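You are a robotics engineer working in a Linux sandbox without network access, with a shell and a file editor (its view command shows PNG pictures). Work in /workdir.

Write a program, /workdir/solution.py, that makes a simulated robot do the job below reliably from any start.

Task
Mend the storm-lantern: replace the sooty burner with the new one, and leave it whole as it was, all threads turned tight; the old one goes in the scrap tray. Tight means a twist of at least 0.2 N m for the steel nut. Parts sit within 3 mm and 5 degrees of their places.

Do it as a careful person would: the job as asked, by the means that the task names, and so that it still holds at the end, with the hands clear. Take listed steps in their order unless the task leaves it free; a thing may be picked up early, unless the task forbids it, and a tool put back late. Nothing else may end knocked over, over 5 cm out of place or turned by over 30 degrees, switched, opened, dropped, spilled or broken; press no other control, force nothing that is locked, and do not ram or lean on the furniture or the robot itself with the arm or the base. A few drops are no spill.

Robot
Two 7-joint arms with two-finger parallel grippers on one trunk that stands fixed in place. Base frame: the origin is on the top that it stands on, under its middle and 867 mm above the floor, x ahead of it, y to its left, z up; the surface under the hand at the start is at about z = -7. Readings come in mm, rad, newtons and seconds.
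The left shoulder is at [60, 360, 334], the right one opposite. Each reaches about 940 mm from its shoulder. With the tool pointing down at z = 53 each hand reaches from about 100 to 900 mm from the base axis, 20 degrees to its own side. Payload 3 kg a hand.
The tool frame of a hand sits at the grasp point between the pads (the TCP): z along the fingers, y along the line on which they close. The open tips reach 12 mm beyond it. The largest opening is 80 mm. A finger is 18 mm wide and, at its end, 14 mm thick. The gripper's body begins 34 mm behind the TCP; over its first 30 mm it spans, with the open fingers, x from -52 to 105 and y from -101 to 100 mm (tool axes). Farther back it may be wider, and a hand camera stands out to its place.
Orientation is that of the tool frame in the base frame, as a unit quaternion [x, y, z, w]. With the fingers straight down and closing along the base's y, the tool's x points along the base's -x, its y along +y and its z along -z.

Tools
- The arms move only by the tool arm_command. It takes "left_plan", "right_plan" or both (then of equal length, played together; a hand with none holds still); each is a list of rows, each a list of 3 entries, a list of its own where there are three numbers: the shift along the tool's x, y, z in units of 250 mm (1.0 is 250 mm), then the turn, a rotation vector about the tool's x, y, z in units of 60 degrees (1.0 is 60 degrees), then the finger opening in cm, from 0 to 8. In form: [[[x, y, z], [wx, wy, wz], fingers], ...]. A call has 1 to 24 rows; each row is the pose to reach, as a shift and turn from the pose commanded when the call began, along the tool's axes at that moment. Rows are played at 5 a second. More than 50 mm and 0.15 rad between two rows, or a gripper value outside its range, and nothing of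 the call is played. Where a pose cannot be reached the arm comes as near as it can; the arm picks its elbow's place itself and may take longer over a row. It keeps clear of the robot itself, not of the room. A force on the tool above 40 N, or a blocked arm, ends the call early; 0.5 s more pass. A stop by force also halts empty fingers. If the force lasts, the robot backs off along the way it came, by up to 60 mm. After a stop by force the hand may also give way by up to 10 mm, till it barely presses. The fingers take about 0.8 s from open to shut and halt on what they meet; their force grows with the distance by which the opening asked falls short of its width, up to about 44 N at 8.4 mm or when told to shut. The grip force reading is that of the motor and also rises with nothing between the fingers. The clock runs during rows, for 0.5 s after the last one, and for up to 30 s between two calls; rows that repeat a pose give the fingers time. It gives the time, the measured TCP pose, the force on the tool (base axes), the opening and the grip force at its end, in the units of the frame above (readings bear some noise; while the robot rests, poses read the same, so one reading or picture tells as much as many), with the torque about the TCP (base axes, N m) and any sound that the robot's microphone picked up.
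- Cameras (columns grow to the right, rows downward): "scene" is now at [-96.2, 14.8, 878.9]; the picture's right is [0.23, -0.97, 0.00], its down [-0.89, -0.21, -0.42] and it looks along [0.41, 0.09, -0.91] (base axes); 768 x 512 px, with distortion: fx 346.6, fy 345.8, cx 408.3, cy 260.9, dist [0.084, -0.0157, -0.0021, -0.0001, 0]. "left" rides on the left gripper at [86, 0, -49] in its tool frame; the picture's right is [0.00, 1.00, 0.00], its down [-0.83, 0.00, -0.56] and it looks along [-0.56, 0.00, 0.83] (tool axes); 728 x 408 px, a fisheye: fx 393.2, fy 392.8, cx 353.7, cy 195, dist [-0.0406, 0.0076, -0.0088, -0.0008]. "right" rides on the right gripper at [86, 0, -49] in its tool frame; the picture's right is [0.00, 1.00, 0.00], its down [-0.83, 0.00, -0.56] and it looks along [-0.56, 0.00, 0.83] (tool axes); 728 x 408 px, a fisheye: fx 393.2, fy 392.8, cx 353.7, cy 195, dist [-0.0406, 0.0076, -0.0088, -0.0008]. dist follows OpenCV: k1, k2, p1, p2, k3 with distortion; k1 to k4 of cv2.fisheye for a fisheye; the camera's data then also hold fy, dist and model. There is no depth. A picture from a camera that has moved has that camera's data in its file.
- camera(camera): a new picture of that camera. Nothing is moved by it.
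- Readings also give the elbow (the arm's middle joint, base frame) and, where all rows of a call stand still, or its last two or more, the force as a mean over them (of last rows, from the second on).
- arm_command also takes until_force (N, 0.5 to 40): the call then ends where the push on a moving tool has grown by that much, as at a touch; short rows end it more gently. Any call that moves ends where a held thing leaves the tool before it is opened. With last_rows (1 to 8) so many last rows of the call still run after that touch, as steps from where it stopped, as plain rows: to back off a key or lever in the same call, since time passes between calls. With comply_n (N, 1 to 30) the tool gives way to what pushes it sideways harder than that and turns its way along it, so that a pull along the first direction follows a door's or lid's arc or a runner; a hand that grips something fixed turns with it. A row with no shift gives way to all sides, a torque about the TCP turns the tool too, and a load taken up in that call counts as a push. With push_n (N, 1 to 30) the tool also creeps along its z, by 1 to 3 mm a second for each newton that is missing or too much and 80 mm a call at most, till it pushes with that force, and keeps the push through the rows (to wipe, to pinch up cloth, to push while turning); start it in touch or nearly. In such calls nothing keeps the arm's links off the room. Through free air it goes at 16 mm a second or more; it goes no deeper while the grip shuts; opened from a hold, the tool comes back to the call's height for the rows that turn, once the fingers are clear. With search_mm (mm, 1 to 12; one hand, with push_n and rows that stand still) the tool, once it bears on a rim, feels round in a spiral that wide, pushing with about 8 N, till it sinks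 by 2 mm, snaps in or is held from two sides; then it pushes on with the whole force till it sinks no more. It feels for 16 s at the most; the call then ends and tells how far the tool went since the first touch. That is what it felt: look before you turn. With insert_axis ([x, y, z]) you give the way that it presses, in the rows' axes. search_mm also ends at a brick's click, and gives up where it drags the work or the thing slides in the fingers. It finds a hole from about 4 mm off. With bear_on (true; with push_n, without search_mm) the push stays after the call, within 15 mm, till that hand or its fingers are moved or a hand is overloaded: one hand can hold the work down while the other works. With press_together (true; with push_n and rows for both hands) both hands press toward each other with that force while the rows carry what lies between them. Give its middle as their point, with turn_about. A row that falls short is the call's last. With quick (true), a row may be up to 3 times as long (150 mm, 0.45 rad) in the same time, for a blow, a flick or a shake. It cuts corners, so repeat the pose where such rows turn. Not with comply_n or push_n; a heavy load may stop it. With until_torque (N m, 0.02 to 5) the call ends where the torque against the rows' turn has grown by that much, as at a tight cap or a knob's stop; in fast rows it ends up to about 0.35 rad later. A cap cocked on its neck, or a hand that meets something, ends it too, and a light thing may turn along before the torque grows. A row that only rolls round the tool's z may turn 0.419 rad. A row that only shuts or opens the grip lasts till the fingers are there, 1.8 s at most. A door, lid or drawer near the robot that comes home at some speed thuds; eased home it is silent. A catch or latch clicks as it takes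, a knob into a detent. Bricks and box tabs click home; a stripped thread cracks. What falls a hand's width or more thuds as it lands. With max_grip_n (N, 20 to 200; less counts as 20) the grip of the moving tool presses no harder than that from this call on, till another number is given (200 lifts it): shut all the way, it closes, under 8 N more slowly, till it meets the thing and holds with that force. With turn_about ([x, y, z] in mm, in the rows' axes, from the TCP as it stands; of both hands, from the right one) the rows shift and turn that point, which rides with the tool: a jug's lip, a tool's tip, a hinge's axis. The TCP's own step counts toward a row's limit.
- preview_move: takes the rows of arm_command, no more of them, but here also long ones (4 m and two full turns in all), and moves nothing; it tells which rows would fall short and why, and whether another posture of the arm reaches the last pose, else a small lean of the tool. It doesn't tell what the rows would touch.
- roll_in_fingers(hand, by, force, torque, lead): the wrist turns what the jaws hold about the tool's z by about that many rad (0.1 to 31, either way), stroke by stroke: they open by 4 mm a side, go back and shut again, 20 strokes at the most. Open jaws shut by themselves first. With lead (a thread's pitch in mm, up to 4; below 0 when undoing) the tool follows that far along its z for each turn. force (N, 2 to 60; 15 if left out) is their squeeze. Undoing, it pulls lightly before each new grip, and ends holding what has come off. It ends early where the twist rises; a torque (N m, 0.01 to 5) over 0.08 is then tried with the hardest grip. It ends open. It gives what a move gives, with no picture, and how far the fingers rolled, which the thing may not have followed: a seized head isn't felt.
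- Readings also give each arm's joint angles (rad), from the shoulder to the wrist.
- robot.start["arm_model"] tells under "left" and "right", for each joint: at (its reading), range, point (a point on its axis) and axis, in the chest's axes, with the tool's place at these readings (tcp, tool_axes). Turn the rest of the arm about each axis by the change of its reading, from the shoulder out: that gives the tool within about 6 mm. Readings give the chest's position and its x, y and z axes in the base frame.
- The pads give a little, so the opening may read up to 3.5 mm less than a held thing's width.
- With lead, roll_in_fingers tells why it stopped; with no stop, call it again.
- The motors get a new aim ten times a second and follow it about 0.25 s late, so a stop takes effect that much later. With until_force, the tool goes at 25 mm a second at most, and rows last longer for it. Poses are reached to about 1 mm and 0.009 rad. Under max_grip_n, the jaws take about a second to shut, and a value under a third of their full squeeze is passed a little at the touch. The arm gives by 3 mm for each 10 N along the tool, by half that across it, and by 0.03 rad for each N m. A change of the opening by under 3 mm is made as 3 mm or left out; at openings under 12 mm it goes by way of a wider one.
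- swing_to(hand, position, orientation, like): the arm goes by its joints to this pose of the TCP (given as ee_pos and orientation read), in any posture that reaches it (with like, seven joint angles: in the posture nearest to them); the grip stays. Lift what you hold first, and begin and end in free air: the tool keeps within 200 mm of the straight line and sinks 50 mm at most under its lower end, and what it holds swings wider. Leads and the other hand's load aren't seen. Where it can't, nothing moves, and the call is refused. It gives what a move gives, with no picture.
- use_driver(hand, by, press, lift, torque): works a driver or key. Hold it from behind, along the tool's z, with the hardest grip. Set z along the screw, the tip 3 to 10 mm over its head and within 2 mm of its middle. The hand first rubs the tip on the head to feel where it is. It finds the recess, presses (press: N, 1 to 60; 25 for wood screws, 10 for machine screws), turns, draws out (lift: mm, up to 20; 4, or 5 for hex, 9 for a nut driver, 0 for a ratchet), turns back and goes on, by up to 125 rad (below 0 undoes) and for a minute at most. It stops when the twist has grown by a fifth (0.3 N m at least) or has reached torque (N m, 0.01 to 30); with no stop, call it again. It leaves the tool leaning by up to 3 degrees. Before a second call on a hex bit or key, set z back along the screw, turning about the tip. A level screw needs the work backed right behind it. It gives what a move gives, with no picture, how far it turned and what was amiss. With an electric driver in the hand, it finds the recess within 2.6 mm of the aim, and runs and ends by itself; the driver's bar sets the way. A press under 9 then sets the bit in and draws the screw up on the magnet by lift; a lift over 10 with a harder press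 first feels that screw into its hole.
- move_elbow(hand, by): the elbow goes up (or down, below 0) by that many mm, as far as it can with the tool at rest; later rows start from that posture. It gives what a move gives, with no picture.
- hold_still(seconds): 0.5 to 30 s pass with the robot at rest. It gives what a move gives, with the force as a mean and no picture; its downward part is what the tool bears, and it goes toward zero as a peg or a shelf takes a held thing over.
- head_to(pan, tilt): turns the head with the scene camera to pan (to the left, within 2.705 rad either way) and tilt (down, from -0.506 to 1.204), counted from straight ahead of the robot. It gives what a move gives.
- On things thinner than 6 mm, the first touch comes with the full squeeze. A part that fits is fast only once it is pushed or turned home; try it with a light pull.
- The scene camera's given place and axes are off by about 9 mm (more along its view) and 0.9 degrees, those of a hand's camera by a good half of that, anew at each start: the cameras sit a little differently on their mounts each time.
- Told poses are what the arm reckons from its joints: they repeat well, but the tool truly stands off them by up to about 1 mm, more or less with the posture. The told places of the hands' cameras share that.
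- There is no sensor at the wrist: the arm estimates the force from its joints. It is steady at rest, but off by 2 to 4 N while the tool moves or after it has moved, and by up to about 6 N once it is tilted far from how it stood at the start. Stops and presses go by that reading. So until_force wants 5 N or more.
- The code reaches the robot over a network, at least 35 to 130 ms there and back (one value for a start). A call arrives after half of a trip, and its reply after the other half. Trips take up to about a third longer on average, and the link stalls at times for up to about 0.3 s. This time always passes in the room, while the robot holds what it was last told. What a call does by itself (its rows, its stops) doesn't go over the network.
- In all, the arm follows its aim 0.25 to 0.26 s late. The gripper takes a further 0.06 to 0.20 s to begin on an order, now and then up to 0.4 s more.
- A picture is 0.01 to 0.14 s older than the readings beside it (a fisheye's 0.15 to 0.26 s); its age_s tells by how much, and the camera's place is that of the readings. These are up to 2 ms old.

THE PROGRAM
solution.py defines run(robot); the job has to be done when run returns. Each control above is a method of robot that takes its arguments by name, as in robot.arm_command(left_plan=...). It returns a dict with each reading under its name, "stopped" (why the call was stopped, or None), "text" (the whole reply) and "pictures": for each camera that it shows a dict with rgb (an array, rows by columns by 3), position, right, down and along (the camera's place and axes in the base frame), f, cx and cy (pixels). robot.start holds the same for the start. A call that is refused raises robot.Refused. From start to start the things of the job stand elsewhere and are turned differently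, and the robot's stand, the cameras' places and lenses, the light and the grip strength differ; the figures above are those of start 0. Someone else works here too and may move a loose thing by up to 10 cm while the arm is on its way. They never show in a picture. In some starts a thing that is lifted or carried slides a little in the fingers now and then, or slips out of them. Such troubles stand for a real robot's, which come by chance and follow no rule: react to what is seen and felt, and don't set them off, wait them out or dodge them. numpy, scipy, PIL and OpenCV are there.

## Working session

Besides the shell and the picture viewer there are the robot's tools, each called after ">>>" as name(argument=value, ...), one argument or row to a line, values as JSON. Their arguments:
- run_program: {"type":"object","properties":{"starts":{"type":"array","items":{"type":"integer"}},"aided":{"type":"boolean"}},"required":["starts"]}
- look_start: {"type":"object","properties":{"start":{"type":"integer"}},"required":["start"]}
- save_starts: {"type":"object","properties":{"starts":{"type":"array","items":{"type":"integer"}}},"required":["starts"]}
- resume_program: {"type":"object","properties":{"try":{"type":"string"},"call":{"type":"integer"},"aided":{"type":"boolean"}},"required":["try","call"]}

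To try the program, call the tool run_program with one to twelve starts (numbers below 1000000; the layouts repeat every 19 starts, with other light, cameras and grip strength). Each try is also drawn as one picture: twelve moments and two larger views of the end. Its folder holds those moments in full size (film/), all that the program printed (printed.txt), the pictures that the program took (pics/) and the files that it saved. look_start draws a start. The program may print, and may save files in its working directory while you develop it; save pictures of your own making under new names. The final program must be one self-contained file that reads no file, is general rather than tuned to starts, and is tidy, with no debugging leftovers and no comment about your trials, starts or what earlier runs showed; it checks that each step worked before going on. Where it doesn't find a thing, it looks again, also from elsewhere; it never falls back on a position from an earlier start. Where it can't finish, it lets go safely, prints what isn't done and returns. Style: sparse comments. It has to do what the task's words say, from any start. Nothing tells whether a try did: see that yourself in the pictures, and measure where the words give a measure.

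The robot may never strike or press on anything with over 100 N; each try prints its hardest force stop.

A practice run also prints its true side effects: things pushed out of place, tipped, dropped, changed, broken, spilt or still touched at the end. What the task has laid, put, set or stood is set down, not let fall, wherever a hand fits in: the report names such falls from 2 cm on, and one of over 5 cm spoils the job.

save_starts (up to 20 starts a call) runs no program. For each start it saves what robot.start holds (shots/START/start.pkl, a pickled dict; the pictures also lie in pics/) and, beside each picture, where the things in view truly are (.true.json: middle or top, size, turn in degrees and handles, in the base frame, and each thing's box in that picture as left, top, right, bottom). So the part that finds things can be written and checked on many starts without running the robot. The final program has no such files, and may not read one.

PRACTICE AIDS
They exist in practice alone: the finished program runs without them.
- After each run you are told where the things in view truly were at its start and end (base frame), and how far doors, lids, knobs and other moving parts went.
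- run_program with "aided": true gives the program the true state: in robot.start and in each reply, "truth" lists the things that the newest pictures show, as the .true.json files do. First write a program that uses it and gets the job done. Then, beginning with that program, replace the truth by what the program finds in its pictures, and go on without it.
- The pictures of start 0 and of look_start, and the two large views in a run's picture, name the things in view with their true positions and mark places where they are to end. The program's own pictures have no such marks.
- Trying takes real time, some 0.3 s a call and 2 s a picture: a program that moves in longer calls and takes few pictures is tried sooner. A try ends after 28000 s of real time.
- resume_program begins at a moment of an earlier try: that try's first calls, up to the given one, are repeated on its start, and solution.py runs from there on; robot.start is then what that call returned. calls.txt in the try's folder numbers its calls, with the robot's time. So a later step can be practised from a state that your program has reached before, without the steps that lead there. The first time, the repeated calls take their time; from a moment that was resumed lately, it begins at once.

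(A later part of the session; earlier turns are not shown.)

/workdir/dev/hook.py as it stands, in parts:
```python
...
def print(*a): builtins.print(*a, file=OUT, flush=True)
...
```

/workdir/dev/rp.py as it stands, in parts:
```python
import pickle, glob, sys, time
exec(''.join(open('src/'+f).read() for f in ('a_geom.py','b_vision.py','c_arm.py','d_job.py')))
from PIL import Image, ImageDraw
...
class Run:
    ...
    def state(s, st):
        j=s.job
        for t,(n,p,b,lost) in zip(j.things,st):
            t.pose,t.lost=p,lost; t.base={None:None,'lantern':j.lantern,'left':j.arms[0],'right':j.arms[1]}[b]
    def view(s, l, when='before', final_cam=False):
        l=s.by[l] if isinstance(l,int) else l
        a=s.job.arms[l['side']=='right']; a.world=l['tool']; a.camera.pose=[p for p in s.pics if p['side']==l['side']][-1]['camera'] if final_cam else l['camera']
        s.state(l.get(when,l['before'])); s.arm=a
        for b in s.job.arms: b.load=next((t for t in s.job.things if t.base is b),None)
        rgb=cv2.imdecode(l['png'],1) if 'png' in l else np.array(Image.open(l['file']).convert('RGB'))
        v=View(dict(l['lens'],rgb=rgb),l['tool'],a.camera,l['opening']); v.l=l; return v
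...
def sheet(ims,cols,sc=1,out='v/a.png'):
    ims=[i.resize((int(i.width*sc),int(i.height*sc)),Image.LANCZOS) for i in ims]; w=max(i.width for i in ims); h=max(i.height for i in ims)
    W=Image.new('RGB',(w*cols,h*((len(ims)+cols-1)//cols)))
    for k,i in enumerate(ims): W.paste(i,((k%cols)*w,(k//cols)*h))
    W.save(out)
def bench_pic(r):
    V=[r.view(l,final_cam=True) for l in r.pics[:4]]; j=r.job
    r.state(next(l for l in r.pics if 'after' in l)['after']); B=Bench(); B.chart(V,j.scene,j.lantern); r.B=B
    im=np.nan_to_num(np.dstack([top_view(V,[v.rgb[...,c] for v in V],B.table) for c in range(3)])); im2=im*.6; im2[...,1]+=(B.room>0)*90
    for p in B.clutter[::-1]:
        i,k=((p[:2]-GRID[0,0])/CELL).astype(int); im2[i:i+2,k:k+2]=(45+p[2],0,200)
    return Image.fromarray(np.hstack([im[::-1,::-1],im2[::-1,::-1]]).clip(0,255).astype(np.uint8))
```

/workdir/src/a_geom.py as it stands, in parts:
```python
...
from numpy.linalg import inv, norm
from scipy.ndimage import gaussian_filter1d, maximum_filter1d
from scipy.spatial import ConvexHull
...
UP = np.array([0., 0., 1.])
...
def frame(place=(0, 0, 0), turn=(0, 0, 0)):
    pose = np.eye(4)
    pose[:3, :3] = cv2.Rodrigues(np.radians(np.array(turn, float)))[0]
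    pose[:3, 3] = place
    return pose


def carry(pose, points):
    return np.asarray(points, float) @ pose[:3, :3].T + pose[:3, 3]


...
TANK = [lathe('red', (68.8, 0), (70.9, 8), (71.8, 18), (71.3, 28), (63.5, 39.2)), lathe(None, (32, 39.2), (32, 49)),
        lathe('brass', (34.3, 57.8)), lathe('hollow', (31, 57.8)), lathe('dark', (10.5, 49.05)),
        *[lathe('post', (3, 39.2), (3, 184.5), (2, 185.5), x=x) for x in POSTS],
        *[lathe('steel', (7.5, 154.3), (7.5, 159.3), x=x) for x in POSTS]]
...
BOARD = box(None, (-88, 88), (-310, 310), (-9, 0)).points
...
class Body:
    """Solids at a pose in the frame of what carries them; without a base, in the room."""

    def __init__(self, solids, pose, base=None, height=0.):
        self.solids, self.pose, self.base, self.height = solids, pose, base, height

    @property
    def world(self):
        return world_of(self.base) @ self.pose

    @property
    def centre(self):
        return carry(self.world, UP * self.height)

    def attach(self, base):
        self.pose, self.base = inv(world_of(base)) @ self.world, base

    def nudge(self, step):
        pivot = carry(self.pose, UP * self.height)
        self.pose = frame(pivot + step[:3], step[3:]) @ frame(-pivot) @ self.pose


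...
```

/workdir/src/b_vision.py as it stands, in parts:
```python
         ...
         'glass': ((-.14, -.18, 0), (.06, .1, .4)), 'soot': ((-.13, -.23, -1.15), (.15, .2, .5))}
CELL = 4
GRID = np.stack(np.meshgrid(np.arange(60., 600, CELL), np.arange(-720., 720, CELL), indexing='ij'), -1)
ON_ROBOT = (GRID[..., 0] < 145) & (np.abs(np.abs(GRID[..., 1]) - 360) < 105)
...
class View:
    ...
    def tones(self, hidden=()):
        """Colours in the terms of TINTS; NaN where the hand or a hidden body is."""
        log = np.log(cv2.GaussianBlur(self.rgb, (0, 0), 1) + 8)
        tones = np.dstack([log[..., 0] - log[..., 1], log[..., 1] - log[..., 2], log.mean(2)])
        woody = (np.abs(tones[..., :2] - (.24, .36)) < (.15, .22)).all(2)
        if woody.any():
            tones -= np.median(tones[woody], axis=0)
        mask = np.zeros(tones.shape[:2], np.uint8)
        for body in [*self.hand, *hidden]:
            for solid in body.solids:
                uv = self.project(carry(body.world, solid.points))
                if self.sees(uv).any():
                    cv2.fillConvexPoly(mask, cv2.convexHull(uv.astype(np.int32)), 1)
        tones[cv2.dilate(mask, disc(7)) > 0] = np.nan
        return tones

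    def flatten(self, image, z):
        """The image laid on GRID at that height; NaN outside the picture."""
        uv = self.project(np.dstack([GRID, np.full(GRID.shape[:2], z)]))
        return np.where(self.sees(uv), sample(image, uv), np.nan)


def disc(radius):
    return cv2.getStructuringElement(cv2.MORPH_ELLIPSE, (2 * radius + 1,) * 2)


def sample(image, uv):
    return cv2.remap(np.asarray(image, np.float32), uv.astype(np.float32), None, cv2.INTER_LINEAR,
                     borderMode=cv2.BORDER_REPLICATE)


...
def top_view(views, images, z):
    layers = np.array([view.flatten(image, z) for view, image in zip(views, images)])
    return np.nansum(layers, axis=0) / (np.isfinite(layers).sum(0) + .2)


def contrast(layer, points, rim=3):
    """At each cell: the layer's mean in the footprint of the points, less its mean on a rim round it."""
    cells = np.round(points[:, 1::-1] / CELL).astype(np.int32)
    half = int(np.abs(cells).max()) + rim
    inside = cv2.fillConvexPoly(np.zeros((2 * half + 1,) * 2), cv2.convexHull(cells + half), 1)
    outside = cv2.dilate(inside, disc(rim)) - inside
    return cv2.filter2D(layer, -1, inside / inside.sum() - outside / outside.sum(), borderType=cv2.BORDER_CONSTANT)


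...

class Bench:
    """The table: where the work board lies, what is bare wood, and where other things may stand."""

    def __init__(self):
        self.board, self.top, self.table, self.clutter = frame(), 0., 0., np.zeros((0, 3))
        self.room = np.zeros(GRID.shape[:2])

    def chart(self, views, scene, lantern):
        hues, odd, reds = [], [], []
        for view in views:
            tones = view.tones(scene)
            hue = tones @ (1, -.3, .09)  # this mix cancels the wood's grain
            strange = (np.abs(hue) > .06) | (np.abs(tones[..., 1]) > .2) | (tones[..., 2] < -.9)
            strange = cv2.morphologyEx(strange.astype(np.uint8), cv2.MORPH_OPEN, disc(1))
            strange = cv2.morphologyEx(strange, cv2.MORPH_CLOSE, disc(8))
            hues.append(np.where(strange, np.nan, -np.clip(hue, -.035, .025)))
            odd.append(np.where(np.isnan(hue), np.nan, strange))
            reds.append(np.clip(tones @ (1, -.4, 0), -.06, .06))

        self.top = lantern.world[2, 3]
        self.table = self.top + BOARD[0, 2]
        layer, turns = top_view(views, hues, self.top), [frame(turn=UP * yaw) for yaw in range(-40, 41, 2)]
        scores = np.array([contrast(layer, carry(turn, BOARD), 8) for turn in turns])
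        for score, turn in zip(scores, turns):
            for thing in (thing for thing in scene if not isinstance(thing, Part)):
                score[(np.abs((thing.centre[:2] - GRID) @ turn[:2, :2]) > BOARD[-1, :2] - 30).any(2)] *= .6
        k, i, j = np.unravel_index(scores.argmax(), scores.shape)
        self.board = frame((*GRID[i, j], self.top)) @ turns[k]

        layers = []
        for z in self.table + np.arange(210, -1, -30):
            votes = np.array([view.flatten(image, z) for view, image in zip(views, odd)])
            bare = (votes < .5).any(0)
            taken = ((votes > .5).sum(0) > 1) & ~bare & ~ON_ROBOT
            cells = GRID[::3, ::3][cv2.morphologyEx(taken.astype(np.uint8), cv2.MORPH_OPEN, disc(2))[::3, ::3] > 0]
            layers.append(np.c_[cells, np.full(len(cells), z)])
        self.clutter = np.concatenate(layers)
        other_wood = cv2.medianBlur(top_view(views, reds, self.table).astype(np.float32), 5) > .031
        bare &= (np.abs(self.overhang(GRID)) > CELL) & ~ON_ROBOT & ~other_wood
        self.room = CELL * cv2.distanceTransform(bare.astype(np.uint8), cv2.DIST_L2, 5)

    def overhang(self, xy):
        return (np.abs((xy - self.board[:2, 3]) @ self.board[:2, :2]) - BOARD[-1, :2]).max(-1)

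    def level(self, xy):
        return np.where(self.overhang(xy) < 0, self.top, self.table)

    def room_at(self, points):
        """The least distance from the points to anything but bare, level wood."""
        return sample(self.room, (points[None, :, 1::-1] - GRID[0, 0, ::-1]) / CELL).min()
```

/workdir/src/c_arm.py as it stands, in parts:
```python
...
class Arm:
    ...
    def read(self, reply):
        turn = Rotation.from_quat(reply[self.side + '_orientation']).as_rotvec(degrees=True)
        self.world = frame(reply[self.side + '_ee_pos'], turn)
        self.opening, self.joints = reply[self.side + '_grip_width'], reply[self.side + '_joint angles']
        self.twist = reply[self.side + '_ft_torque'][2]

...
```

View /workdir/v/a.png

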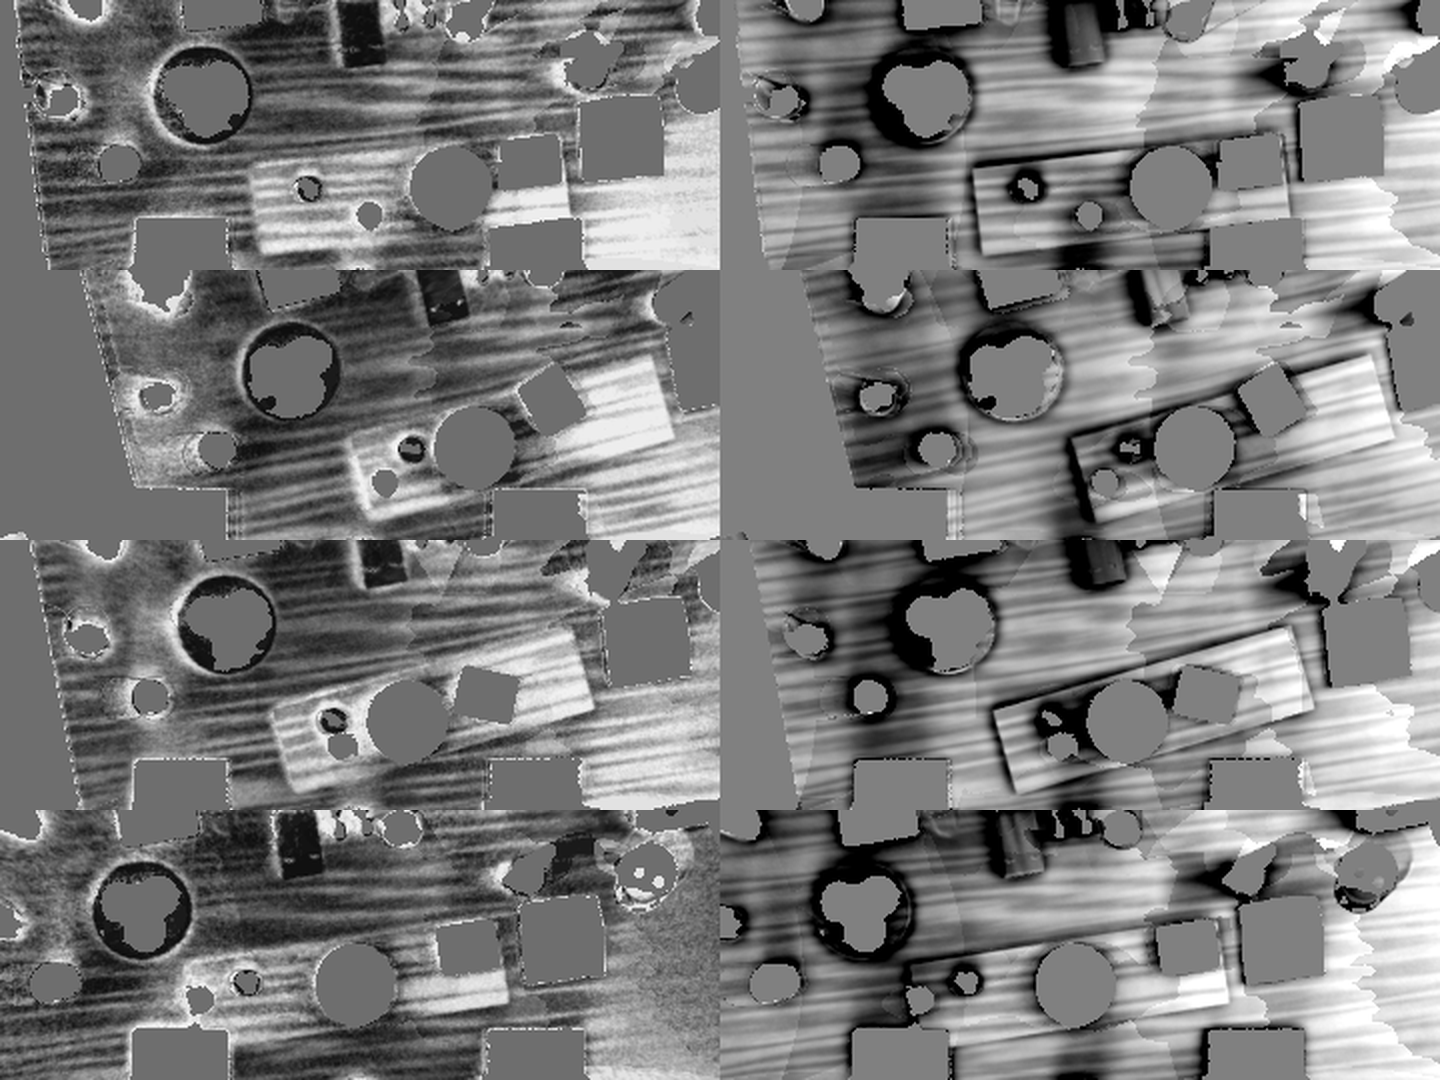

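```bash
cd /workdir && cp -r src dev/src_016 && python3 - <<'E'
import re
def sub(f, a, b, n=1):
    s=open('src/'+f).read(); assert s.count(a)>=1,(f,a); assert n==0 or s.count(a)==n,(f,a,s.count(a)); open('src/'+f,'w').write(s.replace(a,b))
def block(f, start, end, new):
    s=open('src/'+f).read(); i=s.index(start); j=s.index(end,i+1) if end else len(s); open('src/'+f,'w').write(s[:i]+new+s[j:])
open('dev/ed.py','w').write('''def sub(f, a, b, n=1):
    s=open('src/'+f).read(); assert s.count(a)>=1,(f,a); assert n==0 or s.count(a)==n,(f,a,s.count(a)); open('src/'+f,'w').write(s.replace(a,b))
def block(f, start, end, new):
    s=open('src/'+f).read(); i=s.index(start); j=s.index(end,i+1) if end else len(s); open('src/'+f,'w').write(s[:i]+new+s[j:])
A,B,C,D='a_geom.py','b_vision.py','c_arm.py','d_job.py'
''')
A,B,C,D='a_geom.py','b_vision.py','c_arm.py','d_job.py'
sub(A,'import gaussian_filter1d, maximum_filter1d','import binary_erosion, gaussian_filter1d, maximum_filter1d')
sub(A,'''    @property
    def tilt(self):''','''    @property
    def points(self):
        return carry(self.world, self.cloud)

    @property
    def tilt(self):''')
block(B,'class Bench:',None,'''class Bench:
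    """The table: where the work board lies, what is bare wood, and where other things may stand."""

    def __init__(self):
        self.board, self.top, self.table, self.clutter = frame(), 0., 0., np.zeros((0, 3))
        self.bare = ~ON_ROBOT

    def chart(self, views, scene, lantern):
        self.top = lantern.world[2, 3]
        self.table = self.top + BOARD[0, 2]
        tones = [view.tones(scene) for view in views]
        odd = [morph(morph((np.abs(t @ HUE) > .06) | (np.abs(t[..., 1]) > .2) | (t[..., 2] < -.9), cv2.MORPH_OPEN, 1),
                     cv2.MORPH_CLOSE, 8) + 0 * t[..., 0] for t in tones]
        self.fit_board(views, [np.where(o[..., None] == 0, t, np.nan) for t, o in zip(tones, odd)], scene)

        def wood_behind(z):
            return np.any([view.flatten(image, z) < .5 for view, image in zip(views, odd)], axis=0)

        redness = top_view(views, [np.clip(t @ (1, -.4, 0), -.06, .06) for t in tones], self.table)
        other_wood = cv2.medianBlur(redness.astype(np.float32), 5) > .031
        known = morph(ON_ROBOT | footprints(scene), cv2.MORPH_DILATE, 5)
        taken = morph((other_wood | ~wood_behind(self.table)) & ~known, cv2.MORPH_OPEN, 2)
        taken[-3:] = True
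        self.bare = ~taken & ~ON_ROBOT
        layers, heights = [taken] * 3, self.table + np.arange(10, 400, 30)
        for z in heights[3:]:
            above = morph(layers[-1], cv2.MORPH_DILATE, 3) & morph(taken, cv2.MORPH_DILATE, 6)
            layers.append(above & ~wood_behind(z))
        solid = np.array(layers)[:, ::4, ::4]
        k, i, j = np.nonzero(solid & ~binary_erosion(solid, border_value=1))
        self.clutter = np.c_[GRID[4 * i, 4 * j], heights[k]]

    def fit_board(self, views, tones, scene):
        """The board is yellower than the table and has a thin shadow round it."""
        yellow = top_view(views, [-np.clip(t @ HUE, -.035, .025) for t in tones], self.top)
        light = top_view(views, [t[..., 2] - cv2.GaussianBlur(t[..., 2], (25, 25), 8) for t in tones], self.top)
        turns, scores = [frame(turn=UP * yaw) for yaw in range(-40, 41)], []
        for turn in turns:
            score = contrast(yellow, carry(turn, BOARD), 8) + .3 * contrast(light, carry(turn, BOARD), 1)
            for thing in (thing for thing in scene if not isinstance(thing, Part)):
                score[(np.abs((thing.centre[:2] - GRID) @ turn[:2, :2]) > BOARD[-1, :2] - 30).any(2)] *= .6
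            scores.append(score)
        k, i, j = np.unravel_index(np.argmax(scores), np.shape(scores))
        self.board = frame((*GRID[i, j], self.top)) @ turns[k]

    def overhang(self, xy):
        return (np.abs((xy - self.board[:2, 3]) @ self.board[:2, :2]) - BOARD[-1, :2]).max(-1)

    def level(self, xy, things=()):
        """The height of the wood, or of the lantern's tank where that is among the things."""
        z = np.where(self.overhang(xy) < 0, self.top, self.table)
        for tank in (thing for thing in things if thing.solids is TANK):
            z = np.where(norm(xy - tank.centre[:2], axis=-1) < 60, tank.world[2, 3] + 45, z)
        return z

    def room(self, things):
        """For each cell, the distance to anything but bare wood."""
        return CELL * cv2.distanceTransform((self.bare & ~footprints(things)).astype(np.uint8), cv2.DIST_L2, 5)


''')
sub(B,'''def sample(image, uv):''','''def morph(mask, how, radius):
    return cv2.morphologyEx(mask.astype(np.uint8), how, disc(radius)) > 0


def cells(points):
    """The columns and rows of GRID that lie under the points."""
    return (points[..., 1::-1] - GRID[0, 0, ::-1]) / CELL


def footprints(things):
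    mask = np.zeros(GRID.shape[:2], np.uint8)
    for thing in things:
        cv2.fillConvexPoly(mask, cv2.convexHull(cells(thing.points).round().astype(np.int32)), 1)
    return mask > 0


def sample(image, uv):''')
sub(B,"tones[cv2.dilate(mask, disc(7)) > 0]","tones[morph(mask, cv2.MORPH_DILATE, 7)]")
sub(B,'''    cells = np.round(points[:, 1::-1] / CELL).astype(np.int32)
    half = int(np.abs(cells).max()) + rim
    inside = cv2.fillConvexPoly(np.zeros((2 * half + 1,) * 2), cv2.convexHull(cells + half), 1)''','''    corners = np.round(points[:, 1::-1] / CELL).astype(np.int32)
    half = int(np.abs(corners).max()) + rim
    inside = cv2.fillConvexPoly(np.zeros((2 * half + 1,) * 2), cv2.convexHull(corners + half), 1)''')
sub(B,"CELL = 4\n","HUE = (1, -.3, .09)  # this mix of the three cancels the wood's grain\nCELL = 4\n")
E
python3 - <<'E'
s=open('/workdir/dev/rp.py').read()
s=s.replace("im2[...,1]+=(B.room>0)*90","im2[...,1]+=(B.bare&(np.abs(B.overhang(GRID))>3))*90").replace("(45+p[2],0,200)","(p[2]*.65,0,200)")
s=s.replace("""    r.state(next(l for l in r.pics if 'after' in l)['after']); B=Bench()""","""    r.state(next(l for l in r.pics if 'after' in l)['after']); B=j.bench=Bench()""")
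open('/workdir/dev/rp.py','w').write(s)
E
cat > dev/t7.py <<'E'
exec(open('dev/rp.py').read())
ims=[]
for s in sys.argv[2:]:
    r=Run(f'{sys.argv[1]}_start{s}'); t=time.time(); im=bench_pic(r).crop((360,0,720,135)); print(s,len(r.B.clutter),'%.1f'%(time.time()-t),end='; '); ImageDraw.Draw(im).text((2,2),s,fill=(255,255,0)); ims.append(im)
    pickle.dump(vars(r.B),open(f'dev/bench_{s}.pkl','wb'))
sheet(ims,2,2)
E
python3 dev/t7.py 016 36 23 26 35 34 19 21 22 25 28 29 31; nproc
```

```text
36 2959 1.5; 23 2381 1.5; 26 3119 1.6; 35 2939 1.5; 34 2697 1.6; 19 2859 1.5; 21 2958 1.5; 22 2766 1.5; 25 2791 1.5; 28 2541 1.5; 29 3103 1.5; 31 2949 1.4; 2
```

View /workdir/v/a.png

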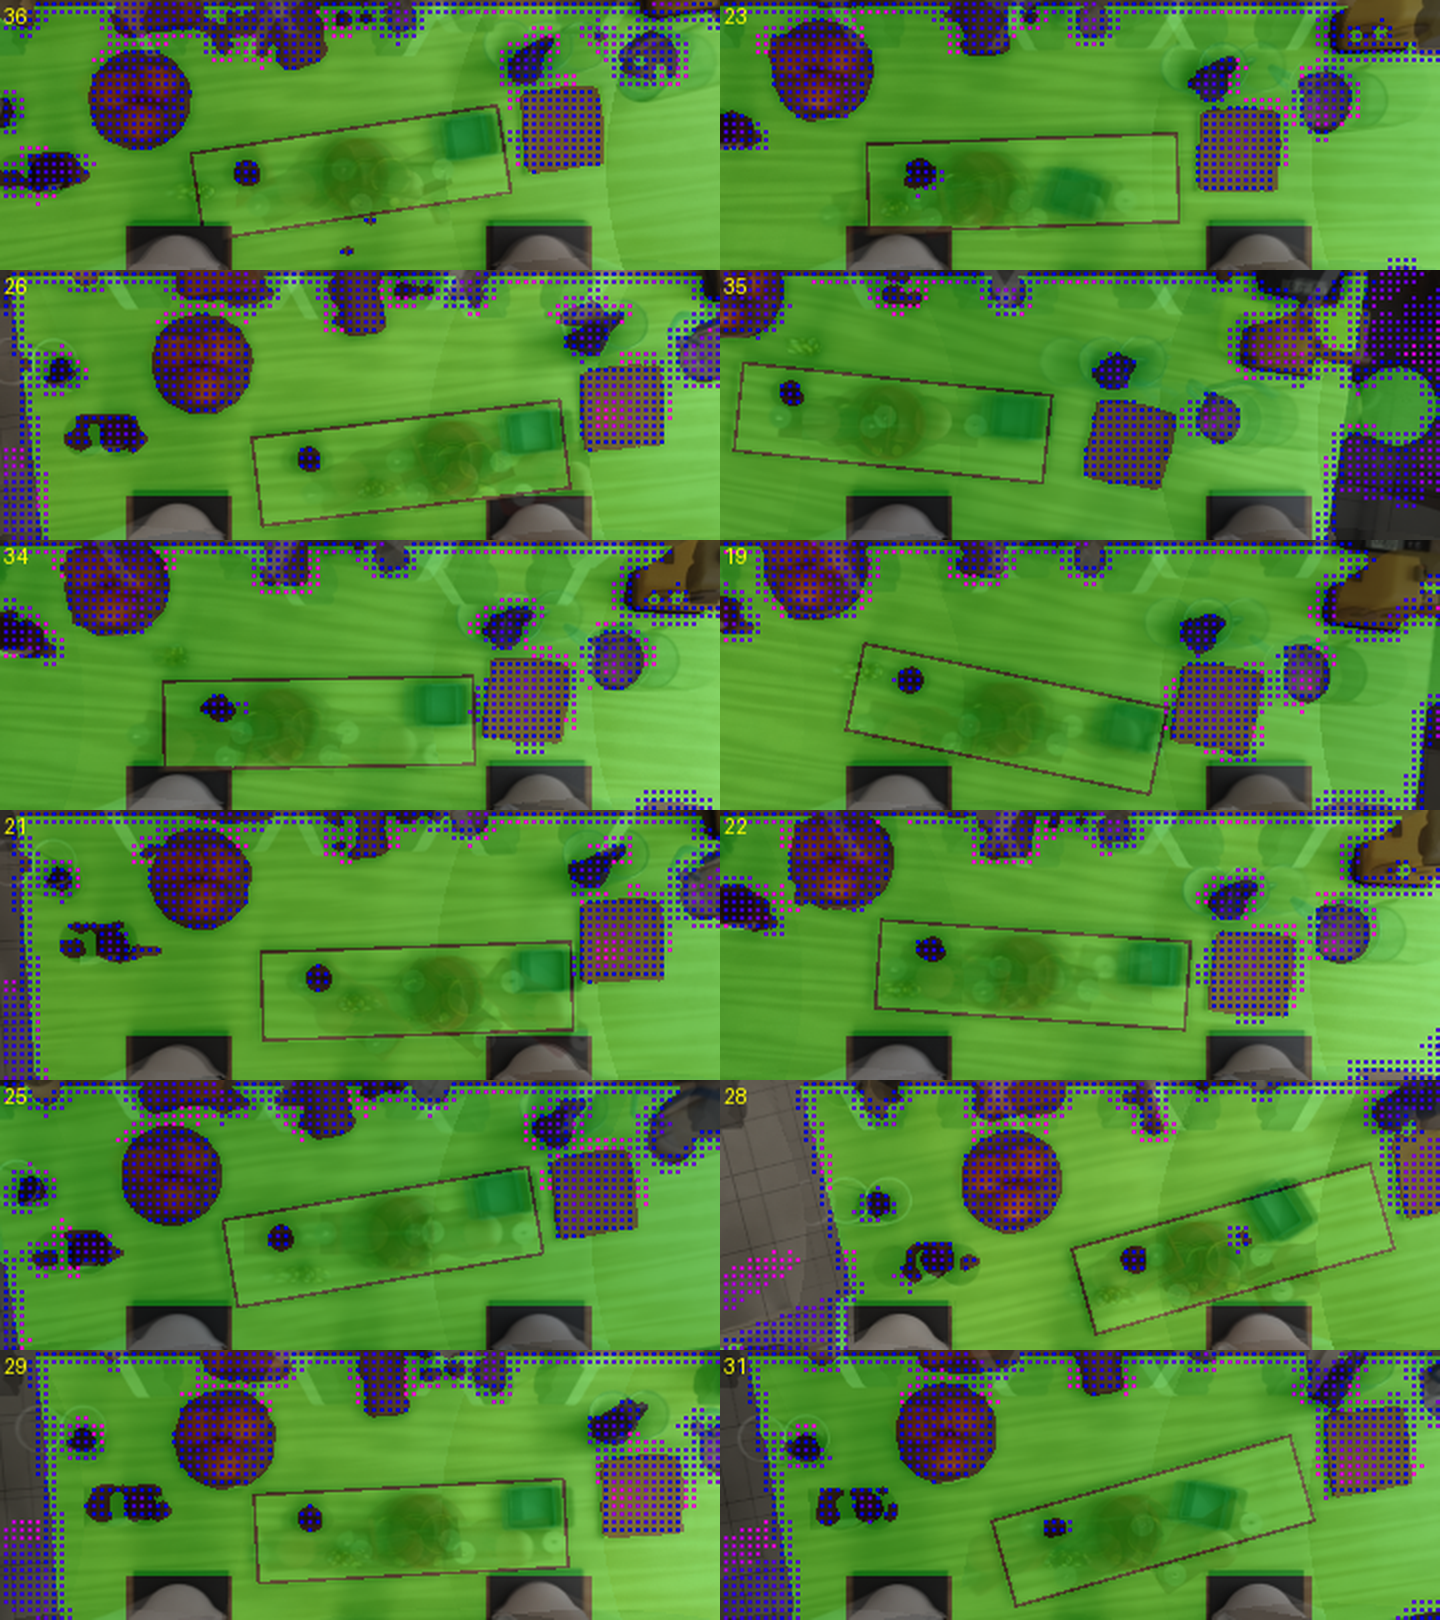

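```bash
cd /workdir && cat > dev/t10.py <<'E'
exec(open('dev/rp.py').read())
ims=[]
for name in sys.argv[1:]:
    r=Run(name); bench_pic(r); V=[r.view(l,final_cam=True) for l in r.pics[:4]]; j=r.job; B=r.B
    r.state(next(l for l in r.pics if 'after' in l)['after'])
    tones = [view.tones(j.scene) for view in V]
    odd = [morph(morph((np.abs(t @ HUE) > .06) | (np.abs(t[..., 1]) > .2) | (t[..., 2] < -.9), cv2.MORPH_OPEN, 1), cv2.MORPH_CLOSE, 8) + 0 * t[..., 0] for t in tones]
    tones=[np.where(o[..., None] == 0, t, np.nan) for t, o in zip(tones, odd)]
    a=top_view(V, [-np.clip(t @ HUE, -.035, .025) for t in tones], B.top)*4000+110
    b=top_view(V, [t[..., 2] - cv2.GaussianBlur(t[..., 2], (25, 25), 8) for t in tones], B.top)*900+128
    a,b=[np.dstack([x,x,x]) for x in (a,b)]; a[np.abs(B.overhang(GRID))<2]=(255,0,0)
    ims.append(Image.fromarray(np.hstack([a[::-1,::-1],b[::-1,::-1]])[45:].clip(0,255).astype(np.uint8)))
sheet(ims,1,2)
E
python3 dev/t10.py 016_start19 016_start23 016_start36 015_start15 015_start16 015_start27
```

```text
Traceback (most recent call last):
  File "/workdir/dev/t10.py", line 4, in <module>
    r=Run(name); bench_pic(r); V=[r.view(l,final_cam=True) for l in r.pics[:4]]; j=r.job; B=r.B
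                 ~~~~~~~~~^^^
  File "<string>", line 39, in bench_pic
StopIteration
```

```bash
cd /workdir && python3 dev/t10.py 016_start19 016_start23 016_start36 016_start35 016_start34 016_start22
```

```text
(no output)
```

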